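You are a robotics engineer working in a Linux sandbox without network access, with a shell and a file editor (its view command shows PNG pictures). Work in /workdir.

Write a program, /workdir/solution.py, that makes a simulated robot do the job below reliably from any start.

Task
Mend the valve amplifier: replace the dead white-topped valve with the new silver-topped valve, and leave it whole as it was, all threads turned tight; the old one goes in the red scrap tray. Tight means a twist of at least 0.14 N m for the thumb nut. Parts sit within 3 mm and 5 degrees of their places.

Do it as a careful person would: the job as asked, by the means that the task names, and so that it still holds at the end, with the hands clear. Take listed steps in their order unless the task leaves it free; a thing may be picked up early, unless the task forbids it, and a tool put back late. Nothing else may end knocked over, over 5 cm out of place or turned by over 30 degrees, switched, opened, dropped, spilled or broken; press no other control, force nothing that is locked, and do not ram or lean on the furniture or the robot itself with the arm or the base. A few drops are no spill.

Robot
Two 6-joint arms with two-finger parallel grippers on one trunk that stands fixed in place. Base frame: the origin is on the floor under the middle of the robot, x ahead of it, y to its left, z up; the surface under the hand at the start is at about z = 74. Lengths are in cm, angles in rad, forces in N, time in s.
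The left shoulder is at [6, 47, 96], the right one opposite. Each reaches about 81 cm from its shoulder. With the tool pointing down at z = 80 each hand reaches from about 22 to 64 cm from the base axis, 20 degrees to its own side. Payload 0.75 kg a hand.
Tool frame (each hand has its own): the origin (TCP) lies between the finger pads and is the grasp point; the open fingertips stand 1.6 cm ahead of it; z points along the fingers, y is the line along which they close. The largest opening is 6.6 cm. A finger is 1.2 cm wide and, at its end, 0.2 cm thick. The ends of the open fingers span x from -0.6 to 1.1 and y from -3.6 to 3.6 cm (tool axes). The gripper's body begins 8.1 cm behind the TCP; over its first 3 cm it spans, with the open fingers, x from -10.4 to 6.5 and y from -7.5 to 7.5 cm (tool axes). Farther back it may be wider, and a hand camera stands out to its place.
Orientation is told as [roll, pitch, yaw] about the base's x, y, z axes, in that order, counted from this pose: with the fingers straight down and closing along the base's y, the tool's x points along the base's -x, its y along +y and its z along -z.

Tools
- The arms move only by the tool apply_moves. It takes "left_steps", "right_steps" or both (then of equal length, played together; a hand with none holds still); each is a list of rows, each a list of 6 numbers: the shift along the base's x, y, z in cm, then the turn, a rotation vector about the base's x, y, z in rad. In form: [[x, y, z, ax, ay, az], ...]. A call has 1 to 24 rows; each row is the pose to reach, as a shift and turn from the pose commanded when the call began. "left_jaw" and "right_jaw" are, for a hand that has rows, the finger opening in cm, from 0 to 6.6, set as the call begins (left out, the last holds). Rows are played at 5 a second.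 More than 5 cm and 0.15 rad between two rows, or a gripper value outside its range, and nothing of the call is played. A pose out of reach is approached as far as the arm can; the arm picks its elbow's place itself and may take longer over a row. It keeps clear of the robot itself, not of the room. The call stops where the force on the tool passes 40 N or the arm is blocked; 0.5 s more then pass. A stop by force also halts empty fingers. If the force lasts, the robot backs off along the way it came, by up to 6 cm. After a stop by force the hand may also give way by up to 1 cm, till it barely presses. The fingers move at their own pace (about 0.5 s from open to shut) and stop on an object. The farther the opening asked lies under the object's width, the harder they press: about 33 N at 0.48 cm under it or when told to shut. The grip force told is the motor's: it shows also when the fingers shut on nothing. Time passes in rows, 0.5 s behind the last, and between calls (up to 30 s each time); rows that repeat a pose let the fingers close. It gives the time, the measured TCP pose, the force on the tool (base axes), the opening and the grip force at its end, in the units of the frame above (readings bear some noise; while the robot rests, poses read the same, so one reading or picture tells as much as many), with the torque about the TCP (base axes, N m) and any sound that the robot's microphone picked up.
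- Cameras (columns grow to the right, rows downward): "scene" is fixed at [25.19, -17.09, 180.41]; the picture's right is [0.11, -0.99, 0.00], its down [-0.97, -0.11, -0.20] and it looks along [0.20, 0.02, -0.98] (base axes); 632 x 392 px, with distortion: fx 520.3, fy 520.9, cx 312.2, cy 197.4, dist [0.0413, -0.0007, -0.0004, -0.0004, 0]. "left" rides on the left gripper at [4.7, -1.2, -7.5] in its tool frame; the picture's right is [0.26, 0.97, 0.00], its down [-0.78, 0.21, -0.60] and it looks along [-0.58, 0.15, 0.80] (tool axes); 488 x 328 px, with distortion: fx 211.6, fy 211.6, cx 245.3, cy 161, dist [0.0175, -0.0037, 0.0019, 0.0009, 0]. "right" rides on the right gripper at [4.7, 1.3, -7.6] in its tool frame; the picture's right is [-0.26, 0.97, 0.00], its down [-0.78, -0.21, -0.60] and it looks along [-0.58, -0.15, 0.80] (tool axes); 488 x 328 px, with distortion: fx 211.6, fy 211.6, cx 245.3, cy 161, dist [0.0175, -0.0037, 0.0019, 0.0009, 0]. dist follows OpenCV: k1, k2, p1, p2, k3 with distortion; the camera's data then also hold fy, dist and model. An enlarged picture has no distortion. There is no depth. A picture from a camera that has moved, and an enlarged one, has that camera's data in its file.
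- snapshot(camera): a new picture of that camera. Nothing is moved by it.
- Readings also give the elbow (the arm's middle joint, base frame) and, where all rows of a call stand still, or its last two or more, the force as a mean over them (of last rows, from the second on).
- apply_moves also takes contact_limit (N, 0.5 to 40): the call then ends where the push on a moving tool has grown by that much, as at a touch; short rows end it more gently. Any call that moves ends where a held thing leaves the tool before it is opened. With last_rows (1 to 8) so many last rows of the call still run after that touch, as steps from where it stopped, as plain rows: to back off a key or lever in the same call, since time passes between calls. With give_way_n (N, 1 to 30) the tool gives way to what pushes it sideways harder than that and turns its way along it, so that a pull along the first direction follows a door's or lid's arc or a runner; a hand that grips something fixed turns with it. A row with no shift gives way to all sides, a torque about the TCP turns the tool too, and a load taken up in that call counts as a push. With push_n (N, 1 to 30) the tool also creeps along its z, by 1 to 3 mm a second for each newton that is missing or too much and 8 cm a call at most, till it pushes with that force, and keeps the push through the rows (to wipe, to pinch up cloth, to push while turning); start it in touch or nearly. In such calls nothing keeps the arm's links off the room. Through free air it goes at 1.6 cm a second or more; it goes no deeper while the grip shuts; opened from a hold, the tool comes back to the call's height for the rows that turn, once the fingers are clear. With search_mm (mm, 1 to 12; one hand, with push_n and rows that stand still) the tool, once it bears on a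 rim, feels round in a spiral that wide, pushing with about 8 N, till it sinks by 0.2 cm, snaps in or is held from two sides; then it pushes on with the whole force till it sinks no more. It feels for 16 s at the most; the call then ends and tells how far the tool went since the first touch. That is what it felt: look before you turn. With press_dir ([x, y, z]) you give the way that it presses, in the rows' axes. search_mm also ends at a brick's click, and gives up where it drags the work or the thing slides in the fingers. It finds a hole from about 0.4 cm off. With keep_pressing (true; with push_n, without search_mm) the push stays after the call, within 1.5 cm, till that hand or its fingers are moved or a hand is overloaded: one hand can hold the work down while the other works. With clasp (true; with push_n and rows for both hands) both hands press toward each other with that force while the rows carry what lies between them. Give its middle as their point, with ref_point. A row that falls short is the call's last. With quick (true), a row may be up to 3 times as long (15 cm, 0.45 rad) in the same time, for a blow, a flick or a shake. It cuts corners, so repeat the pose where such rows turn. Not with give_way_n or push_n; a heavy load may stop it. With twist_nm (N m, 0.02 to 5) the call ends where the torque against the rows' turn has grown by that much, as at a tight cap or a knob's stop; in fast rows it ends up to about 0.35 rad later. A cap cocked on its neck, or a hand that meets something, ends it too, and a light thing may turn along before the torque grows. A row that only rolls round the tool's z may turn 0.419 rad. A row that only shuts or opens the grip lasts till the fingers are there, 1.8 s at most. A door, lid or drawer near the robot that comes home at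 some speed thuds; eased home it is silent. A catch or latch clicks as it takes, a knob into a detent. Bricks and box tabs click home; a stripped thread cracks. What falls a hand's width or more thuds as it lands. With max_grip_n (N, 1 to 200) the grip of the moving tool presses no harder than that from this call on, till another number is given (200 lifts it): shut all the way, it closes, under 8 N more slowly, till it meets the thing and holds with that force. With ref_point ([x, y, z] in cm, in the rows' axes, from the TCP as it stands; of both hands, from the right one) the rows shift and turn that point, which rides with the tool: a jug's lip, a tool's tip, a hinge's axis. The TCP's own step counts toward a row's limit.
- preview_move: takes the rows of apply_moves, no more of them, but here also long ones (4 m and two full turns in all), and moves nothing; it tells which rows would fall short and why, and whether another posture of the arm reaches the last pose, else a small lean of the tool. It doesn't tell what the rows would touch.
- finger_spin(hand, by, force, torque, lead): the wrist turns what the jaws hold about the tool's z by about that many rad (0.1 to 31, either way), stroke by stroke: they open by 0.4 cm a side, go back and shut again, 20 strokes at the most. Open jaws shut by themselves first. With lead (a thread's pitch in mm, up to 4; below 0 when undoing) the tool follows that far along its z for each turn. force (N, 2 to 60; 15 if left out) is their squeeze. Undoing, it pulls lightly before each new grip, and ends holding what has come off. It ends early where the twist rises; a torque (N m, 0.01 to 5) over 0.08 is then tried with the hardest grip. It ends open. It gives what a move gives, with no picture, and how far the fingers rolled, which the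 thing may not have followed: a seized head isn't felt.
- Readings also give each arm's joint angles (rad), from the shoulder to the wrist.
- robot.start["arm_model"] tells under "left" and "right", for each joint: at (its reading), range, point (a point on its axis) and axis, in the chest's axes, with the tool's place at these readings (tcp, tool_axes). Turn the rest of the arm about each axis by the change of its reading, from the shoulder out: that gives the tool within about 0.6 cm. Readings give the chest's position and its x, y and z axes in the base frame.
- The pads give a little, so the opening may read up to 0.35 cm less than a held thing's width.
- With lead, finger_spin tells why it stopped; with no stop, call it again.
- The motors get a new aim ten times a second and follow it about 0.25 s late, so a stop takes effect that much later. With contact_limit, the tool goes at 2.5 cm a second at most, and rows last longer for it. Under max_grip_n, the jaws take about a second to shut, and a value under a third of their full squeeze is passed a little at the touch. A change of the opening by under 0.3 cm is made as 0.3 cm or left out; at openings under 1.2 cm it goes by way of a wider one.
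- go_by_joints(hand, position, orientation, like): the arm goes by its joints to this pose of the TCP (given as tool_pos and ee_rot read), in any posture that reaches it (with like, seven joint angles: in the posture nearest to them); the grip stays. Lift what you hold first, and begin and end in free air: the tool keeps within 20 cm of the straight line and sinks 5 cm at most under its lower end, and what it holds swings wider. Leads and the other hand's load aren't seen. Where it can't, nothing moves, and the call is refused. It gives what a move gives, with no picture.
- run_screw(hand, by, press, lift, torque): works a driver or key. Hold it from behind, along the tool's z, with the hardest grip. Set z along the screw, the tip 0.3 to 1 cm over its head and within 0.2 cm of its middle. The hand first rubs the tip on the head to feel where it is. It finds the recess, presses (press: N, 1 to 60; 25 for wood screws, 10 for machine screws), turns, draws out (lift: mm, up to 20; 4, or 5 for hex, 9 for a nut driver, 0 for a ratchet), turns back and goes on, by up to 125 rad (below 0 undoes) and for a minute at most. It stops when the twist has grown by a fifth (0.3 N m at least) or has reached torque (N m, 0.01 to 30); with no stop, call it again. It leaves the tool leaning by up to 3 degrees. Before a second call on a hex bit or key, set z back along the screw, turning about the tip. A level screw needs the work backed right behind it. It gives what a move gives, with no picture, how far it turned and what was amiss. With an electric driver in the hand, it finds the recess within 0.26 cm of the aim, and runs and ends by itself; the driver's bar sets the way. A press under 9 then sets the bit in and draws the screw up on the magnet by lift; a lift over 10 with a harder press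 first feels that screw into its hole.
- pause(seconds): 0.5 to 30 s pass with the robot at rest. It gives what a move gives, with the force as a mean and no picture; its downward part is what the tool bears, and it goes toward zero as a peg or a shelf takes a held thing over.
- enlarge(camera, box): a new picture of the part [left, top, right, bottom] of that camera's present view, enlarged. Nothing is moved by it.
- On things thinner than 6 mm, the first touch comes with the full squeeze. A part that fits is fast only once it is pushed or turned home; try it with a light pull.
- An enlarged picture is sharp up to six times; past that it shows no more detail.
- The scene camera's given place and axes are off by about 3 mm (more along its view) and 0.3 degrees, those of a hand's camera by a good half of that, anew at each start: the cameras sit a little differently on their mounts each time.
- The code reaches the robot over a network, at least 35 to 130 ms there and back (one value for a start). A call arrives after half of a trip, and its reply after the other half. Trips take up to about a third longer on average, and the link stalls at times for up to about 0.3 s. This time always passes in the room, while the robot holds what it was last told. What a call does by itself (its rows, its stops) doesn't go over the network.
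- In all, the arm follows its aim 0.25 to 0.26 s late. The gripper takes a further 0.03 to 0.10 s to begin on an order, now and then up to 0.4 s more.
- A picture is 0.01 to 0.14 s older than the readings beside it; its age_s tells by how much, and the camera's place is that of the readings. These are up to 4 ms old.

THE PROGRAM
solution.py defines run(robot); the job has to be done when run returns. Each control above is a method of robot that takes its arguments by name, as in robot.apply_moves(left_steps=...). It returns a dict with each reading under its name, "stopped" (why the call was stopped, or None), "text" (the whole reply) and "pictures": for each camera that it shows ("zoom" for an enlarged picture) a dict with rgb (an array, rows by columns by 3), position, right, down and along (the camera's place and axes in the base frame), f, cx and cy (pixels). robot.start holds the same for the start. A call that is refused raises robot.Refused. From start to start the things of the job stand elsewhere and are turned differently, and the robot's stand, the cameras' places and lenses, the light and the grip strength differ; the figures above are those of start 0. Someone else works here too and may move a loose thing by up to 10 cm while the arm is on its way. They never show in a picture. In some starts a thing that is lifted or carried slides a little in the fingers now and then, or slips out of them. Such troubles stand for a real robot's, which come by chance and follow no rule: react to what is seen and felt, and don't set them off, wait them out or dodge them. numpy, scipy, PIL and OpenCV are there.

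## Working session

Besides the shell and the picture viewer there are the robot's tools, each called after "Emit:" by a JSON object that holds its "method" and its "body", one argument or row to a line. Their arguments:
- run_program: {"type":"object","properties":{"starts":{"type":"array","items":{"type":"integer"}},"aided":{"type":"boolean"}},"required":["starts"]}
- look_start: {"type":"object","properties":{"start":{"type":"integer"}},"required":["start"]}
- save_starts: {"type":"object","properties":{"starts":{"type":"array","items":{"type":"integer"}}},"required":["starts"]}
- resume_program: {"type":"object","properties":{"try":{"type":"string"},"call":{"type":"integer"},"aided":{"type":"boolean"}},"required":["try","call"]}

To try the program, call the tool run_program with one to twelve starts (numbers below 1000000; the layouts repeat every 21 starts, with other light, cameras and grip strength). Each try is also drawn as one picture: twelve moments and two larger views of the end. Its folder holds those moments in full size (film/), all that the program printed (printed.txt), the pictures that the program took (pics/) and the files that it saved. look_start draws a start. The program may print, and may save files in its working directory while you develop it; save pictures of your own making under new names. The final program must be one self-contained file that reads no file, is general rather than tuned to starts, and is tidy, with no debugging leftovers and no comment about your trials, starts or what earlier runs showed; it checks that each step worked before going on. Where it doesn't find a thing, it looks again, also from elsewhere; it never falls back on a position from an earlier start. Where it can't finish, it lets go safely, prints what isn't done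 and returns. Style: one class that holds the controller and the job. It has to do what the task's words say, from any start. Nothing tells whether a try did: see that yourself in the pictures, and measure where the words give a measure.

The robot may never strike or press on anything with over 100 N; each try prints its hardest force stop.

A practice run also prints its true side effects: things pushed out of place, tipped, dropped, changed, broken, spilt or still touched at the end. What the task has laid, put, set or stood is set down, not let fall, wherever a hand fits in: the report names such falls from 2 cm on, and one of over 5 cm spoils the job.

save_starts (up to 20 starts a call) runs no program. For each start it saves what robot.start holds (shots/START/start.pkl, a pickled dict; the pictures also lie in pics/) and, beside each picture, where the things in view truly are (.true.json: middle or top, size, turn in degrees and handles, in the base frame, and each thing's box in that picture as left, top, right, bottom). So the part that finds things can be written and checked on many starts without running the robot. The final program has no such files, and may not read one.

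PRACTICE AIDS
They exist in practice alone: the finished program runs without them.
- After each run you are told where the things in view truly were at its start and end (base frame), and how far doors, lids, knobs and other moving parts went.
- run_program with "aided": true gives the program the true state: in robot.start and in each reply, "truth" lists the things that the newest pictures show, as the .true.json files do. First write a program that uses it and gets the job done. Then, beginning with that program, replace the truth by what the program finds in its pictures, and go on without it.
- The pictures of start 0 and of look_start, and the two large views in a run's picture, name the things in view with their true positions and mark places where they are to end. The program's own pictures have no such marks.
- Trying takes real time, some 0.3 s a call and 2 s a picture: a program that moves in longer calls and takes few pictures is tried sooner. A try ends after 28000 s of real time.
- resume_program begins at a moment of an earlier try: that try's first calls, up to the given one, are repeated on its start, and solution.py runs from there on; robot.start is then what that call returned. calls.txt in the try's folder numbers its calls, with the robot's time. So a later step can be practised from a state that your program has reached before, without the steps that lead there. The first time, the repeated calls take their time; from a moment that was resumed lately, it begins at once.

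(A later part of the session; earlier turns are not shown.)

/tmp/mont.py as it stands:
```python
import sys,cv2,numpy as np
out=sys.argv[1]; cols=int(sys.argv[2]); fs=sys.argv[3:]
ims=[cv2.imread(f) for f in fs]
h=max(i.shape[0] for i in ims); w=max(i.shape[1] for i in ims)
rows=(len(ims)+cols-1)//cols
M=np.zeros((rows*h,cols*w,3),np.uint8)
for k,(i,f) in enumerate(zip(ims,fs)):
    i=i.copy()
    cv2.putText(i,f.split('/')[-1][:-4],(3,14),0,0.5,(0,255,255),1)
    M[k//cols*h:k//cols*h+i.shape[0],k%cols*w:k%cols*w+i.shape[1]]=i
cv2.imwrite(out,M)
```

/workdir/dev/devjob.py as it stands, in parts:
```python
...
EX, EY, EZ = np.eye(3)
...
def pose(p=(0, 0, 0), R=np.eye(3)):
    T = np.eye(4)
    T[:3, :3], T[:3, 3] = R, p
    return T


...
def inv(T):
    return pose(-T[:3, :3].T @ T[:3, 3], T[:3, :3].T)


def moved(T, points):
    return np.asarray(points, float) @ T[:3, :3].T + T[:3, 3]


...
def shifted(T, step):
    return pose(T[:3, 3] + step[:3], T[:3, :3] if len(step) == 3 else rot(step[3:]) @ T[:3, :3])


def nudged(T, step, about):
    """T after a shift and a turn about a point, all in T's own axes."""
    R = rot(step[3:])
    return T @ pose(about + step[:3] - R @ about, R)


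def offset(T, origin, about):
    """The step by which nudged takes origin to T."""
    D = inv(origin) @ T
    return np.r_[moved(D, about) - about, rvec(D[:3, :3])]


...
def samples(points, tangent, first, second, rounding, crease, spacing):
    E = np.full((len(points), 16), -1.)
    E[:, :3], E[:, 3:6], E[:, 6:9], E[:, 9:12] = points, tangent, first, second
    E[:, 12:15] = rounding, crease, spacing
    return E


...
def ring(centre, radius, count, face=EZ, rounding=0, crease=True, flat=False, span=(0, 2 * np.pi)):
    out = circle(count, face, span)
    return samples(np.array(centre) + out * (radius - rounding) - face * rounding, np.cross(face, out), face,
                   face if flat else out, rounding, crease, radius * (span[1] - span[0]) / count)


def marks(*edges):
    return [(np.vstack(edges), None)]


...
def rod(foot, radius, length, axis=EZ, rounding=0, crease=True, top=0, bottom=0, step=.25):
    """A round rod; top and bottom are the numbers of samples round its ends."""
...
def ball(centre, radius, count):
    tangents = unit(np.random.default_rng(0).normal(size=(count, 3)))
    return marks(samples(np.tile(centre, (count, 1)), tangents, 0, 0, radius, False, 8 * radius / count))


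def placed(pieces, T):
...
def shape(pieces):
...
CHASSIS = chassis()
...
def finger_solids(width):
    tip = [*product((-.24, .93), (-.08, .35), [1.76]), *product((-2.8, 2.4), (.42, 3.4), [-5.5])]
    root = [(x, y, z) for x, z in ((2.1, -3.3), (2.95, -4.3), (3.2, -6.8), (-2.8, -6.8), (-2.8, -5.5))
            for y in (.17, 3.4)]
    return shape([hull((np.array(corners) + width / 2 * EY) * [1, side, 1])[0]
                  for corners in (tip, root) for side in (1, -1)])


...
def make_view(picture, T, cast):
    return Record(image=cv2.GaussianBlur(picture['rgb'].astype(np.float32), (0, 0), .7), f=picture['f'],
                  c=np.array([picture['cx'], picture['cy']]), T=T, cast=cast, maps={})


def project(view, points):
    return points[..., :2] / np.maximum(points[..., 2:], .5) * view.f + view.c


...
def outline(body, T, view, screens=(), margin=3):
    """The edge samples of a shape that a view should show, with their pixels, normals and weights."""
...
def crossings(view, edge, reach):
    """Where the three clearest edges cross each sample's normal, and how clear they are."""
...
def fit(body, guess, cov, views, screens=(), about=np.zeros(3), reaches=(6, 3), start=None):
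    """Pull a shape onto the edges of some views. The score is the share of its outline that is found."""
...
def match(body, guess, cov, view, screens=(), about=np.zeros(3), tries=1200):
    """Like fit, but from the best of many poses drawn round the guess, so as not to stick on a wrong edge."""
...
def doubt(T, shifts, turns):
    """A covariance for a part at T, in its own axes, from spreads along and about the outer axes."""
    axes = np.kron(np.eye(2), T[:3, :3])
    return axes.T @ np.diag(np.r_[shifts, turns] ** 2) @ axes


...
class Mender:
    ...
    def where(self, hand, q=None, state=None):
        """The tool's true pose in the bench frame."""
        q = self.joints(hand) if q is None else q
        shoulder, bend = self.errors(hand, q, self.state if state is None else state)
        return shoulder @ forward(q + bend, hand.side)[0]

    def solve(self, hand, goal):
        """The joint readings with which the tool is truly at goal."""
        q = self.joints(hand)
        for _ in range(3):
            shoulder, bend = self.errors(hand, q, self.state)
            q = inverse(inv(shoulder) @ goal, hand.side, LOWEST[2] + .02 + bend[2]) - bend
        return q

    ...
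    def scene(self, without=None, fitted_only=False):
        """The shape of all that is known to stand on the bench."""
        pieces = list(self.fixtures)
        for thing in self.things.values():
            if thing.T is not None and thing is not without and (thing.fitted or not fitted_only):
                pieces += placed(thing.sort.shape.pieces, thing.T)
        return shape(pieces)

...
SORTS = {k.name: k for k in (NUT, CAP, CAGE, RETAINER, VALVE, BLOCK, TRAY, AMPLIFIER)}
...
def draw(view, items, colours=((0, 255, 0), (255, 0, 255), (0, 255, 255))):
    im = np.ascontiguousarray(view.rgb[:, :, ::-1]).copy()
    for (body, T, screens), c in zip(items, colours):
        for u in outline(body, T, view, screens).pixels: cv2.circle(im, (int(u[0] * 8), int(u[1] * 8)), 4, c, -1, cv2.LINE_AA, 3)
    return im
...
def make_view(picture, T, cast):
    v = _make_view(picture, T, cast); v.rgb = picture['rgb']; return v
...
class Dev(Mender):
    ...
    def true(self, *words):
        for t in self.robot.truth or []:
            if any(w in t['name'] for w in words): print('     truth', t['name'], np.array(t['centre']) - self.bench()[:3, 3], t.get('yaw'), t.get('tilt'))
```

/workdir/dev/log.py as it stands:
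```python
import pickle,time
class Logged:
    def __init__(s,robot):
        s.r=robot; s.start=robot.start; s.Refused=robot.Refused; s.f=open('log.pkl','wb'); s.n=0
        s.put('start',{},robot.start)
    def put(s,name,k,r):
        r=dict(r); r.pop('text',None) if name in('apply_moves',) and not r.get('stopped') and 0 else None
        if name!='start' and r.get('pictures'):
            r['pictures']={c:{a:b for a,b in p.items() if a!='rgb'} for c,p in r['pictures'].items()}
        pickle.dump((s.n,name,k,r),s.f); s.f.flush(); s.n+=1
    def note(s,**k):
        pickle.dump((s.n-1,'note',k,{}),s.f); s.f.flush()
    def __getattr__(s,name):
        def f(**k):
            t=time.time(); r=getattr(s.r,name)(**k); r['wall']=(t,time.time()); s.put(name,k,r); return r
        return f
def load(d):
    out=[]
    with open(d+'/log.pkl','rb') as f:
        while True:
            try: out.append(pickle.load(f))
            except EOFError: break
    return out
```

Emit:
{"method": "run_program", "body": {
  "starts": [13,0,6,12],
  "aided": true
}}

```text
start 13: the program ran to its end; ended at 32 s after 21 calls; force stops 0; side effects: none; picture: runs/016_start13/film.png
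truly, at the start (base frame, cm): valve cage middle [45.7, -15.0, 82.6], turned -90.0 degrees; silver-topped valve middle [45.7, -12.6, 81.1], turned -90.0 degrees; silver-topped valve middle [53.4, -35.6, 75.5], turned -55.0 degrees; thumb nut middle [45.7, -7.2, 88.2], turned -90.0 degrees; thumb nut middle [45.7, -22.8, 88.2], turned -90.0 degrees; dead white-topped valve middle [45.7, -17.4, 81.1], turned -90.0 degrees; amp scrap top [46.0, 8.2, 74.4], turned -90.0 degrees; red scrap tray middle [46.0, 8.2, 75.4], turned -90.0 degrees; amplifier chassis middle [48.0, -15.0, 81.3], turned -90.0 degrees
truly, at the end (base frame, cm): valve cage middle [45.7, -15.0, 82.6], turned -90.0 degrees; silver-topped valve middle [45.7, -12.6, 81.1], turned -90.0 degrees; silver-topped valve middle [53.4, -35.6, 75.5], turned -55.0 degrees; thumb nut middle [45.7, -7.2, 88.2], turned -90.0 degrees; thumb nut middle [45.7, -22.8, 88.2], turned -90.0 degrees; dead white-topped valve middle [45.7, -17.4, 81.1], turned -90.0 degrees; amp scrap top [46.0, 8.2, 74.4], turned -90.0 degrees; red scrap tray middle [46.0, 8.2, 75.4], turned -90.0 degrees; amplifier chassis middle [48.0, -15.0, 81.3], turned -90.0 degrees; amplifier leaflet middle [75.9, -2.2, 87.3], turned -76.0 degrees; pickup cover middle [51.5, 41.5, 74.9], turned -90.0 degrees; cream coil middle [47.5, 54.0, 74.6], turned -86.0 degrees; black coil middle [54.0, 54.0, 74.6], turned -93.0 degrees
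  mount left 0.95 [-0.04  0.36  0.42]
  mount right 0.90 [ 0.16 -0.16 -0.  ]
  v2 seek amplifier 0.81 [ 45.06 -13.73  -0.32] [ 0.01 -0.03  1.  ] n126 2.9s
  v2 locate r 0.84 n139 far 1.1 [-0.28  1.    0.21] [-1.6 -0.4  0. ] 
[8s c8] bench [ 45.43 -15.22  73.89] -0.004570727676469091
  v3 locate r 0.84 n140 far 1.6 [-0.01  0.   -0.05] [ 0.1 -0.2  0. ] 
  v3 seek valve 0.62 [  5.85 -17.99   1.46] [ 0.56 -0.83 -0.  ] n10 0.9s
  v3 seek wooden block 0.60 [ -0.26 -22.02   0.  ] [ 0. -0.  1.] n15 0.7s
  v3 seek scrap tray 0.84 [ 0.17 23.26 -0.11] [ 0. -0.  1.] n29 0.8s
     truth silver-topped valve [0.39 2.34 7.24] -90.0 0
     truth silver-topped valve [  8.09 -20.66   1.64] -55.0 91
     truth red scrap tray [ 0.69 23.14  1.54] -90.0 0
  v4 locate r 0.80 n117 far 0.6 [-0.04  0.11  0.09] [-0.1  0.1  0.2] 
  v4 seek valve 0.50 [36.3  -6.64  1.42] [-0.28  0.96  0.  ] n8 1.4s
  v4 seek wooden block 0.45 [35.37 -6.85 -0.08] [0. 0. 1.] n4 0.7s
  v4 seek scrap tray 0.00 0.1s
     truth silver-topped valve [0.5  2.62 7.21] -90.0 0
     truth silver-topped valve [  8.2  -20.38   1.61] -55.0 91
     truth red scrap tray [ 0.8  23.42  1.51] -90.0 0
  v5 locate r 0.78 n114 far 0.7 [-0.05 -0.05  0.12] [-0.2  0.2 -0.2] 
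  v5 seek valve 0.33 [38.4  -4.01  1.51] [-1.  0.  0.] n4 0.8s
  v5 seek wooden block 0.69 [ -0.28 -22.03  -0.02] [ 0. -0.  1.] n21 0.5s
  v5 seek scrap tray 0.00 0.0s
     truth silver-topped valve [0.42 2.56 7.26] -90.0 0
     truth silver-topped valve [  8.12 -20.44   1.66] -55.0 91
  v6 locate r 0.83 n79 far 0.4 [-0.05 -0.    0.02] [-0.  -0.   0.2] 
  v6 seek valve 0.66 [ 2.72 17.42  1.6 ] [-1.    0.03  0.  ] n5 1.4s
  v6 seek wooden block 0.00 0.2s
  v6 seek scrap tray 0.00 0.1s
     truth silver-topped valve [0.41 2.56 7.24] -90.0 0
     truth silver-topped valve [  8.11 -20.44   1.64] -55.0 91
[21s c15] CHECKPOINT a
  v7 locate r 0.80 n234 far 0.5 [-0.09 -0.01 -0.02] [ 0.  -0.1 -0.2] 
  v8 spot valve 0.38 n25 [ 3.03 18.18  1.61] by [0.31 0.76 0.01] [-0.  -0.   1.4] BAD
     truth silver-topped valve [0.3  2.55 7.25] -90.0 0
     truth silver-topped valve [  8.   -20.45   1.65] -55.0 91
  v9 locate r 0.60 n8 far 0.2 [-0.03  0.01 -0.01] [-0.   0.   0.1] BAD
  v10 spot valve 0.18 n48 [ 2.7  18.05  1.61] by [-0.02  0.63  0.01] [-0.  -0.   2.1] BAD
     truth silver-topped valve [0.3  2.55 7.25] -90.0 0
     truth silver-topped valve [  8.   -20.45   1.65] -55.0 91

start 0: the program ran to its end; ended at 32 s after 21 calls; force stops 0; side effects: none; picture: runs/016_start0/film.png
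truly, at the start (base frame, cm): valve cage middle [45.7, -15.0, 82.6], turned -90.0 degrees; silver-topped valve middle [45.7, -12.6, 81.1], turned -90.0 degrees; silver-topped valve middle [46.0, -29.9, 75.5], turned 88.0 degrees; thumb nut middle [45.7, -7.2, 88.2], turned -90.0 degrees; thumb nut middle [45.7, -22.8, 88.2], turned -90.0 degrees; dead white-topped valve middle [45.7, -17.4, 81.1], turned -90.0 degrees; amp scrap top [46.0, 8.2, 74.4], turned -90.0 degrees; red scrap tray middle [46.0, 8.2, 75.4], turned -90.0 degrees; amplifier chassis middle [47.9, -15.0, 81.3], turned -90.0 degrees
truly, at the end (base frame, cm): valve cage middle [45.7, -15.0, 82.6], turned -90.0 degrees; silver-topped valve middle [46.0, -29.9, 75.5], turned 88.0 degrees; thumb nut middle [45.7, -7.2, 88.2], turned -90.0 degrees; thumb nut middle [45.7, -22.8, 88.2], turned -90.0 degrees; dead white-topped valve middle [45.7, -17.4, 81.1], turned -90.0 degrees; amp scrap top [46.0, 8.2, 74.4], turned -90.0 degrees; amplifier chassis middle [47.9, -15.0, 81.3], turned -90.0 degrees; amplifier leaflet middle [77.7, -27.2, 87.3], turned -90.0 degrees; pickup cover middle [51.5, 41.5, 74.9], turned -90.0 degrees; cream coil middle [47.5, 54.0, 74.6], turned -86.0 degrees; red scrap tray middle [46.0, 8.2, 75.4], turned -90.0 degrees; black coil middle [54.0, 54.0, 74.6], turned -93.0 degrees
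  mount left 0.94 [-0.36  0.01  0.17]
  mount right 0.90 [ 0.15 -0.04 -0.18]
  v2 seek amplifier 0.81 [ 45.57 -17.52  -0.16] [0.02 0.04 1.  ] n118 2.3s
  v2 locate r 0.83 n131 far 1.1 [-0.4  -1.29  0.14] [ 2.1 -0.6 -0. ] 
[9s c8] bench [ 46.19 -15.71  74.13] -0.037450191412901034
  v3 locate r 0.84 n131 far 0.6 [-0.01 -0.07 -0.02] [ 0.  -0.1  0.1] 
  v3 seek valve 0.66 [ -2.74 -14.82   1.48] [ 1.   -0.01 -0.  ] n11 0.8s
  v3 seek wooden block 0.60 [ -0.21 -22.04  -0.03] [ 0. -0.  1.] n16 0.2s
  v3 seek scrap tray 0.84 [ 0.27 23.31 -0.17] [ 0. -0.  1.] n33 0.4s
     truth silver-topped valve [-0.59  3.11  6.94] -90.0 0
     truth silver-topped valve [ -0.29 -14.19   1.34] 88.0 91
     truth red scrap tray [-0.29 23.91  1.24] -90.0 0
  v4 locate r 0.81 n111 far 1.3 [ 0.04  0.15 -0.01] [ 0.9  0.4 -0.1] 
  v4 seek valve 0.51 [ 29.31 -33.97   1.44] [-0.03  1.   -0.  ] n3 0.7s
  v4 seek wooden block 0.00 0.2s
  v4 seek scrap tray 0.00 0.0s
     truth silver-topped valve [-0.53  2.74  6.98] -90.0 0
     truth silver-topped valve [ -0.23 -14.56   1.38] 88.0 91
     truth red scrap tray [-0.23 23.54  1.28] -90.0 0
  v5 locate r 0.80 n122 far 1.2 [-0.61  0.01  0.12] [-0.1  0.   0. ] 
  v5 seek valve 0.55 [ 33.69 -30.7    1.42] [ 0.  1. -0.] n7 1.0s
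  v5 seek wooden block 0.69 [ -0.25 -22.05  -0.01] [0. 0. 1.] n23 0.3s
  v5 seek scrap tray 0.00 0.0s
     truth silver-topped valve [-0.71  2.52  7.  ] -90.0 0
     truth silver-topped valve [ -0.41 -14.78   1.4 ] 88.0 91
  v6 locate r 0.84 n77 far 0.4 [-0.03  0.    0.05] [ 0.2 -0.1 -0. ] 
  v6 seek valve 0.62 [ 3.   17.54  1.52] [-1.    0.01  0.  ] n6 1.1s
  v6 seek wooden block 0.66 [ -0.24 -22.05  -0.02] [0. 0. 1.] n16 0.2s
  v6 seek scrap tray 0.00 0.0s
     truth silver-topped valve [-0.7   2.46  7.01] -90.0 0
     truth silver-topped valve [ -0.4  -14.84   1.41] 88.0 91
[22s c15] CHECKPOINT a
  v7 locate r 0.80 n141 far 0.6 [-0.02 -0.08 -0.03] [-0.1 -0.2 -0.2] 
  v8 spot valve 0.50 n97 [ -2.83 -14.88   1.5 ] by [-0.09 -0.06  0.02] [-0.  -0.1 -1.3] BAD
     truth silver-topped valve [-0.77  2.43  7.02] -90.0 0
     truth silver-topped valve [ -0.47 -14.87   1.42] 88.0 91
  v9 locate r 0.77 n217 far 1.3 [-0.07 -0.1   0.02] [ 0.4  0.1 -0. ] 
  v10 spot valve 0.53 n97 [ -2.61 -14.71   1.36] by [ 0.13  0.11 -0.11] [-0.  -0.  -1.4] 
     truth silver-topped valve [-0.74  2.29  7.09] -90.0 0
     truth silver-topped valve [ -0.44 -15.01   1.49] 88.0 91

start 6: the program ran to its end; ended at 29 s after 21 calls; force stops 0; side effects: none; picture: runs/016_start6/film.png
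truly, at the start (base frame, cm): valve cage middle [45.7, -5.0, 82.6], turned -90.0 degrees; silver-topped valve middle [61.4, -30.6, 75.5], turned 145.0 degrees; thumb nut middle [45.7, 2.8, 88.2], turned -90.0 degrees; thumb nut middle [45.7, -12.8, 88.2], turned -90.0 degrees; dead white-topped valve middle [45.7, -7.4, 81.1], turned -90.0 degrees; amp scrap top [46.0, 18.2, 74.4], turned -90.0 degrees; red scrap tray middle [46.0, 18.2, 75.4], turned -90.0 degrees; amplifier chassis middle [48.0, -5.0, 81.3], turned -90.0 degrees
truly, at the end (base frame, cm): valve cage middle [45.7, -5.0, 82.6], turned -90.0 degrees; silver-topped valve middle [61.4, -30.6, 75.5], turned 145.0 degrees; thumb nut middle [45.7, 2.8, 88.2], turned -90.0 degrees; thumb nut middle [45.7, -12.8, 88.2], turned -90.0 degrees; amp scrap top [46.0, 18.2, 74.4], turned -90.0 degrees; amplifier chassis middle [48.0, -5.0, 81.3], turned -90.0 degrees; amplifier leaflet middle [81.6, 1.2, 87.3], turned -88.0 degrees; pickup cover middle [51.5, 51.5, 74.9], turned -90.0 degrees; red scrap tray middle [46.0, 18.2, 75.4], turned -90.0 degrees; cream coil middle [47.5, 64.0, 74.6], turned -86.0 degrees
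  mount left 0.94 [-0.25  0.15 -0.24]
  mount right 0.89 [-0.16 -0.08 -0.15]
  v2 seek amplifier 0.83 [45.69 -3.72  0.15] [-0.02 -0.    1.  ] n117 3.3s
  v2 locate r 0.86 n136 far 0.7 [0.63 0.12 0.13] [-0.2  1.1 -0. ] 
[8s c8] bench [44.72 -4.04 73.91] 0.050265496629501194
  v3 locate r 0.85 n136 far 2.9 [ 0.11 -0.04 -0.01] [-0.  -0.1 -0. ] 
  v3 seek valve 0.63 [ 17.89 -27.02   1.43] [-0.84  0.54 -0.  ] n8 1.3s
  v3 seek wooden block 0.60 [ -0.23 -21.98  -0.01] [ 0. -0.  1.] n15 0.5s
  v3 seek scrap tray 0.81 [ 0.02 21.81  0.05] [-0.  0.  1.] n21 0.6s
     truth silver-topped valve [1.24 1.14 7.31] -90.0 0
     truth silver-topped valve [ 16.94 -26.86   1.71] 145.0 91
     truth red scrap tray [ 1.54 21.94  1.61] -90.0 0
  v4 locate r 0.80 n95 far 1.1 [-0.02 -0.03  0.02] [-0.9  0.5  0. ] 
  v4 seek valve 0.59 [ 38.2  -11.33   1.42] [-0.02  1.   -0.  ] n7 1.3s
  v4 seek wooden block 0.00 0.1s
  v4 seek scrap tray 0.00 0.0s
     truth silver-topped valve [ 16.98 -26.49   1.75] 145.0 91
     truth red scrap tray [ 1.58 22.31  1.65] -90.0 0
  v5 locate r 0.78 n76 far 1.3 [0.6  0.08 0.07] [ 0.2  0.4 -0.2] 
  v5 seek valve 0.56 [ 17.83 -27.48   1.52] [-0.87  0.5   0.  ] n7 0.7s
  v5 seek wooden block 0.55 [ -0.27 -22.04  -0.  ] [-0.  0.  1.] n20 0.3s
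  v5 seek scrap tray 0.00 0.0s
     truth silver-topped valve [ 16.94 -26.25   1.8 ] 145.0 91
     truth red scrap tray [ 1.54 22.55  1.7 ] -90.0 0
  v6 locate r 0.81 n52 far 0.2 [ 0.07  0.01 -0.  ] [-0. -0.  0.] 
  v6 seek valve 0.52 [-3.24  3.05  1.42] [ 0.01 -1.   -0.  ] n11 0.8s
  v6 seek wooden block 0.32 [ -0.25 -22.12  -0.01] [-0. -0.  1.] n2 0.2s
  v6 seek scrap tray 0.00 0.0s
     truth silver-topped valve [1.23 1.78 7.39] -90.0 0
     truth silver-topped valve [ 16.93 -26.22   1.79] 145.0 91
     truth red scrap tray [ 1.53 22.58  1.69] -90.0 0
[20s c15] CHECKPOINT a
  v7 locate r 0.00 n0 far 0.0 [0. 0. 0.] [0. 0. 0.] BAD
  v8 spot valve 0.49 n104 [ 18.25 -27.64   1.41] by [ 0.36 -0.62 -0.02] [ 0.   0.  -2.5] BAD
     truth silver-topped valve [ 16.93 -26.22   1.79] 145.0 91
  v9 locate r 0.68 n29 far 0.8 [-0.02  0.36 -0.04] [-0.2  0.2 -0.1] 
  v10 spot valve 0.51 n102 [ 18.   -27.32   1.53] by [ 0.11 -0.29  0.1 ] [ 0.1  0.1 -2.4] 
     truth silver-topped valve [ 16.83 -25.95   1.77] 145.0 91

start 12: the program ran to its end; ended at 32 s after 21 calls; force stops 0; side effects: none; picture: runs/016_start12/film.png
truly, at the start (base frame, cm): valve cage middle [45.7, -5.0, 82.6], turned -90.0 degrees; silver-topped valve middle [45.7, -2.6, 81.1], turned -90.0 degrees; silver-topped valve middle [32.3, 1.4, 75.5], turned -62.0 degrees; thumb nut middle [45.7, 2.8, 88.2], turned -90.0 degrees; thumb nut middle [45.7, -12.8, 88.2], turned -90.0 degrees; dead white-topped valve middle [45.7, -7.4, 81.1], turned -90.0 degrees; amp scrap top [46.0, 18.2, 74.4], turned -90.0 degrees; amplifier chassis middle [48.0, -5.0, 81.3], turned -90.0 degrees; red scrap tray middle [46.0, 18.2, 75.4], turned -90.0 degrees
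truly, at the end (base frame, cm): valve cage middle [45.7, -5.0, 82.6], turned -90.0 degrees; silver-topped valve middle [45.7, -2.6, 81.1], turned -90.0 degrees; silver-topped valve middle [32.3, 1.4, 75.5], turned -62.0 degrees; thumb nut middle [45.7, 2.8, 88.2], turned -90.0 degrees; thumb nut middle [45.7, -12.8, 88.2], turned -90.0 degrees; dead white-topped valve middle [45.7, -7.4, 81.1], turned -90.0 degrees; amp scrap top [46.0, 18.2, 74.4], turned -90.0 degrees; amplifier chassis middle [48.0, -5.0, 81.3], turned -90.0 degrees; red scrap tray middle [46.0, 18.2, 75.4], turned -90.0 degrees; pickup cover middle [51.5, 51.5, 74.9], turned -90.0 degrees; amplifier leaflet middle [72.7, -2.4, 87.3], turned -74.0 degrees; cream coil middle [47.5, 64.0, 74.6], turned -86.0 degrees
 -0.13]
  v2 seek amplifier 0.77 [44.37 -5.77 -0.9 ] [0.03 0.02 1.  ] n118 3.1s
  v2 locate r 0.79 n135 far 0.9 [-1.06 -0.67  0.39] [ 1.1 -1.7 -0.1] 
[8s c8] bench [45.81 -4.81 74.08] 0.026593281805727943
  v3 locate r 0.78 n135 far 0.9 [-0.02 -0.01 -0.01] [-0.1 -0.1  0. ] 
  v3 seek valve 0.56 [ 3.59 29.56  1.43] [ 0.03 -1.   -0.  ] n19 1.3s
  v3 seek wooden block 0.57 [ -0.19 -21.96  -0.02] [ 0. -0.  1.] n16 0.4s
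  v3 seek scrap tray 0.80 [ 0.01 23.14  0.03] [0. 0. 1.] n19 0.5s
     truth silver-topped valve [-0.33  2.35  6.99] -90.0 0
     truth silver-topped valve [-13.73   6.35   1.39] -62.0 91
     truth red scrap tray [-0.03 23.15  1.29] -90.0 0
  v4 locate r 0.80 n81 far 0.8 [-0.01 -0.05 -0.09] [-0.6  0.3 -0.2] 
  v4 seek valve 0.61 [-14.77   8.86   1.43] [ 0.48 -0.88 -0.  ] n28 1.2s
  v4 seek wooden block 0.42 [ 32.27 -18.1   -0.  ] [0. 0. 1.] n5 0.6s
  v4 seek scrap tray 0.00 0.1s
     truth silver-topped valve [-0.35  2.47  7.04] -90.0 0
     truth silver-topped valve [-13.75   6.47   1.44] -62.0 91
     truth red scrap tray [-0.05 23.27  1.34] -90.0 0
  v5 locate r 0.73 n75 far 0.8 [ 0.28 -0.    0.07] [-0.1  0.1 -0.3] 
  v5 seek valve 0.44 [ -1.72 -18.86   1.49] [-0. -1. -0.] n20 0.5s
  v5 seek wooden block 0.41 [ -0.26 -22.05  -0.02] [0. 0. 1.] n20 0.2s
  v5 seek scrap tray 0.00 0.0s
     truth silver-topped valve [-0.37  2.59  7.07] -90.0 0
     truth silver-topped valve [-13.77   6.59   1.47] -62.0 91
     truth red scrap tray [-0.07 23.39  1.37] -90.0 0
  v6 locate r 0.81 n52 far 0.8 [ 0.19 -0.08 -0.04] [-0.4 -0.1  0. ] 
  v6 seek valve 0.44 [-3.54  2.93  1.49] [ 0.05 -1.    0.  ] n11 1.0s
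  v6 seek wooden block 0.18 [ -0.74 -22.19  -0.05] [ 0. -0.  1.] n3 0.3s
  v6 seek scrap tray 0.00 0.0s
     truth silver-topped valve [-0.45  2.67  7.08] -90.0 0
     truth silver-topped valve [-13.85   6.67   1.48] -62.0 91
     truth red scrap tray [-0.15 23.47  1.38] -90.0 0
[21s c15] CHECKPOINT a
  v7 locate r 0.84 n127 far 0.4 [-0.14  0.   -0.  ] [0.1 0.1 0. ] 
  v8 spot valve 0.46 n97 [-14.58   8.9    1.23] by [ 0.18  0.04 -0.2 ] [ 0.1  0.  -0.8] BAD
     truth silver-topped valve [-0.52  2.65  7.09] -90.0 0
     truth silver-topped valve [-13.92   6.65   1.49] -62.0 91
  v9 locate r 0.89 n128 far 0.7 [-0.18 -0.04  0.01] [0.1 0.2 0. ] 
  v10 spot valve 0.40 n101 [-14.64   9.18   1.31] by [ 0.13  0.32 -0.12] [-0.  -0.  -0.6] BAD
     truth silver-topped valve [-0.59  2.62  7.13] -90.0 0
     truth silver-topped valve [-13.99   6.62   1.53] -62.0 91
```

```bash
cd /workdir/runs; python3 /tmp/mont.py /tmp/m.png 4 016_start13/s003va.jpg 016_start13/s004va.jpg 016_start13/s006va.jpg 016_start12/s003va.jpg 016_start0/p008.jpg 016_start0/p010.jpg 016_start6/p008.jpg 016_start6/p010.jpg 016_start12/p008.jpg 016_start12/p010.jpg 016_start6/s003sc.jpg 016_start12/s005wo.jpg
```

```text
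(no output)
```

View /tmp/m.png

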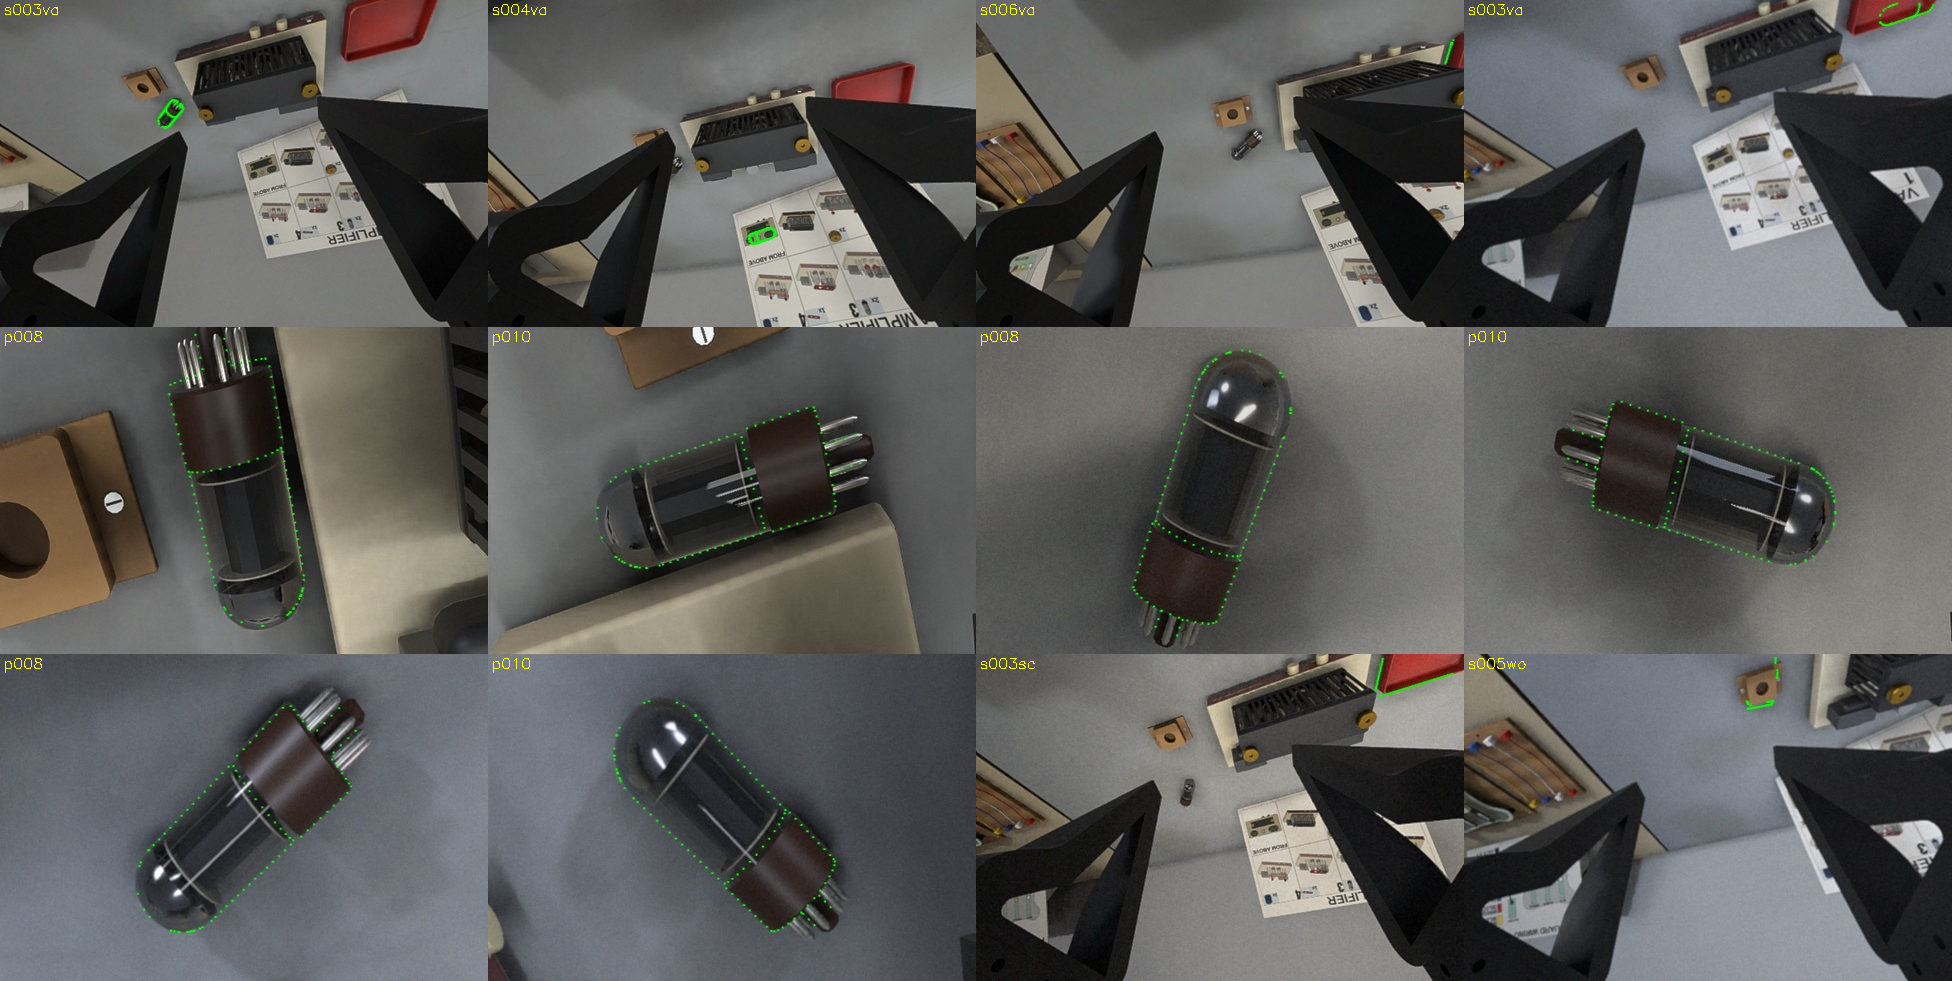

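```bash
cd /workdir; cat > dev/tools.py <<'E'
import sys; sys.path.insert(0,'/workdir/dev')
from devjob import *
import devjob as J
from log import load
def views(run):
    V={}
    for n,name,k,r in load('/workdir/runs/'+run):
        if name=='note' and 'view' in k:
            rgb=cv2.imread(f'/workdir/runs/{run}/v{k["nv"]:03d}.png')[:,:,::-1].copy()
            v=make_view(dict(rgb=rgb,f=k['f'],cx=k['c'][0],cy=k['c'][1]),k['T'],k.get('cast',np.zeros(2))); v.__dict__.update({a:b for a,b in k.items() if a not in('T',)}); v.T0=k['T']; V[k['nv']]=v
        elif name=='note' and 'Tfit' in k and k['nv'] in V:
            v=V[k['nv']]; v.tool=k['Tfit']@inv(v.T)@v.tool; v.T=k['Tfit']
    return V
def scene_of(v,without=None,fitted_only=False,loose_only=False):
    P=[] if loose_only else list(CHASSIS)
    for n,(s,T,fitted) in v.things.items():
        if T is not None and n!=without and (fitted or not fitted_only) and not(fitted and loose_only): P+=placed(SORTS[s].shape.pieces,T)
    return shape(P)
def fingers(v): return [(finger_solids(v.w),v.tool)]
def sheet(ims,cols,out):
    h,w=ims[0].shape[:2]; M=np.zeros((-(-len(ims)//cols)*h,cols*w,3),np.uint8)
    for k,i in enumerate(ims): M[k//cols*h:k//cols*h+i.shape[0],k%cols*w:k%cols*w+i.shape[1]]=i
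    cv2.imwrite(out,M)
def bundle(build,p,names,G,rounds=(8,6,4,3,3),prior=.2):
    """G: records with views, T (guess), cov, screens, about. build(p,g) -> shape with a fixed number of samples."""
    p=dict(p); p0=dict(p); n=len(names)
    for g in G: g.T0=g.T
    for reach in rounds:
        A=np.eye(n)/prior**2; b=np.array([p0[k]-p[k] for k in names])/prior**2; sc=[]
        for g in G:
            body=build(p,g); f=fit(body,g.T0,g.cov,g.views,g.screens,g.about,(reach,reach),g.T); g.T=f.T; sc.append(f.score)
            H=np.zeros((n+6,n+6)); r=np.zeros(n+6); H[n:,n:]=np.linalg.inv(g.cov); r[n:]=-H[n:,n:]@offset(g.T,g.T0,g.about)
            for v in g.views:
                e=outline(body,g.T,v,g.screens)
                if not len(e.points): continue
                from scipy.spatial import cKDTree
                cols=[]
                for k in names:
                    e2=outline(build({**p,k:p[k]+1e-3},g),g.T,v,g.screens); d,i=cKDTree(e2.points).query(e.points)
                    cols.append(np.where(d<4e-3,((e2.pixels[i]-e.pixels)*e.normals).sum(1)/1e-3,0))
                for k in range(6):
                    u=project(v,moved(inv(v.T)@nudged(g.T,np.eye(6)[k]*1e-4,g.about),e.points)); cols.append(((u-e.pixels)*e.normals).sum(1)/1e-4)
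                Jm=np.array(cols).T; place,power=crossings(v,e,reach); bl=max(1,reach*.4)
                m=power*np.exp(-.5*(place/bl)**2); m*=e.weights[:,None]/(m.sum(1,keepdims=True)+.08)/4
                H+=Jm.T@(Jm*m.sum(1,keepdims=True)); r+=Jm.T@(m*place).sum(1)
            X=H[:n,n:]@np.linalg.inv(H[n:,n:]); A+=H[:n,:n]-X@H[n:,:n]; b+=r[:n]-X@r[n:]
        d=np.linalg.solve(A,b)
        for k,x in zip(names,d): p[k]+=x
    print('scores',np.round(sc,2)); print(' '.join(f'{k}={p[k]:.3f}±{s:.3f}' for k,s in zip(names,np.diag(np.linalg.inv(A))**.5)))
    return p
E
cat > /tmp/fv.py <<'E'
import sys; sys.path.insert(0,'/workdir/dev')
from tools import *
import json,glob
for f in glob.glob('shots/13/pics/*scene.true.json'):
    d=json.load(open(f)); print([(t['name'],t['size']) for t in (d if isinstance(d,list) else d['things'])])
p=dict(br=1.47,bz=2.05,gr=1.38,dz=5.7,dr=1.38,m1=2.45,m2=5.35,mr=1.33,sr=.38,sz=1.35,ar=.8)
def build(p,g=None):
    p=Record(**p)
    return shape(rod([0,0,0],p.br,p.bz,rounding=.03,top=32,bottom=32,step=.2)+[(rod([0,0,p.bz],p.gr,3.6,step=.3)[0][0],rod([0,0,p.bz],p.gr-.05,3.6)[0][1])]+ball([0,0,p.dz],p.dr,48)+rod([0,0,5.6],.8,1.1,step=0)
      +marks(ring([0,0,p.m1],p.mr,24),ring([0,0,p.m2],p.mr,24))+rod([0,0,0],p.sr,p.sz,-EZ,rounding=.15,crease=False,top=12))
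G=[]
for run in('016_start0','016_start6','016_start12'):
    V=views(run)
    for i in(8,10):
        v=V[i]; T=v.things['valve'][1]; sc=fingers(v)+[(scene_of(v,'valve'),pose())]; cov=doubt(T,[.4,.4,.06 if (run,i)!=('016_start6',8) else .3],[.01,.01,.05])
        T=shifted(T,[0,0,1.47-T[2,3]])
        f=match(build(p),T,cov,v,sc,3*EZ); G.append(Record(views=[v],T=shifted(f.T,[0,0,1.47-f.T[2,3]]),cov=cov,screens=sc,about=3*EZ))
p=bundle(build,p,'br bz gr dz dr m1 m2 mr sr sz'.split(),G)
sheet([cv2.resize(draw(g.views[0],[(build(p),g.T,g.screens)]),None,fx=1.3,fy=1.3) for g in G],3,'/tmp/m.png')
E
python3 /tmp/fv.py
```

```text
[('valve cage', [18.0, 5.6, 9.8]), ('silver-topped valve', [3.0, 3.0, 8.5]), ('silver-topped valve', [3.0, 3.0, 8.5]), ('thumb nut', [2.2, 2.2, 1.4]), ('thumb nut', [2.2, 2.2, 1.4]), ('dead white-topped valve', [3.0, 3.0, 8.5]), ('amp scrap', [12.4, 8.4]), ('red scrap tray', [13.0, 9.0, 2.8]), ('amplifier chassis', [26.0, 14.7, 14.6])]
scores [0.61 0.58 0.52 0.5  0.54 0.49]
br=1.488±0.006 bz=2.009±0.011 gr=1.391±0.005 dz=5.721±0.018 dr=1.419±0.009 m1=2.446±0.012 m2=5.341±0.016 mr=1.311±0.031 sr=0.395±0.008 sz=1.433±0.016
```

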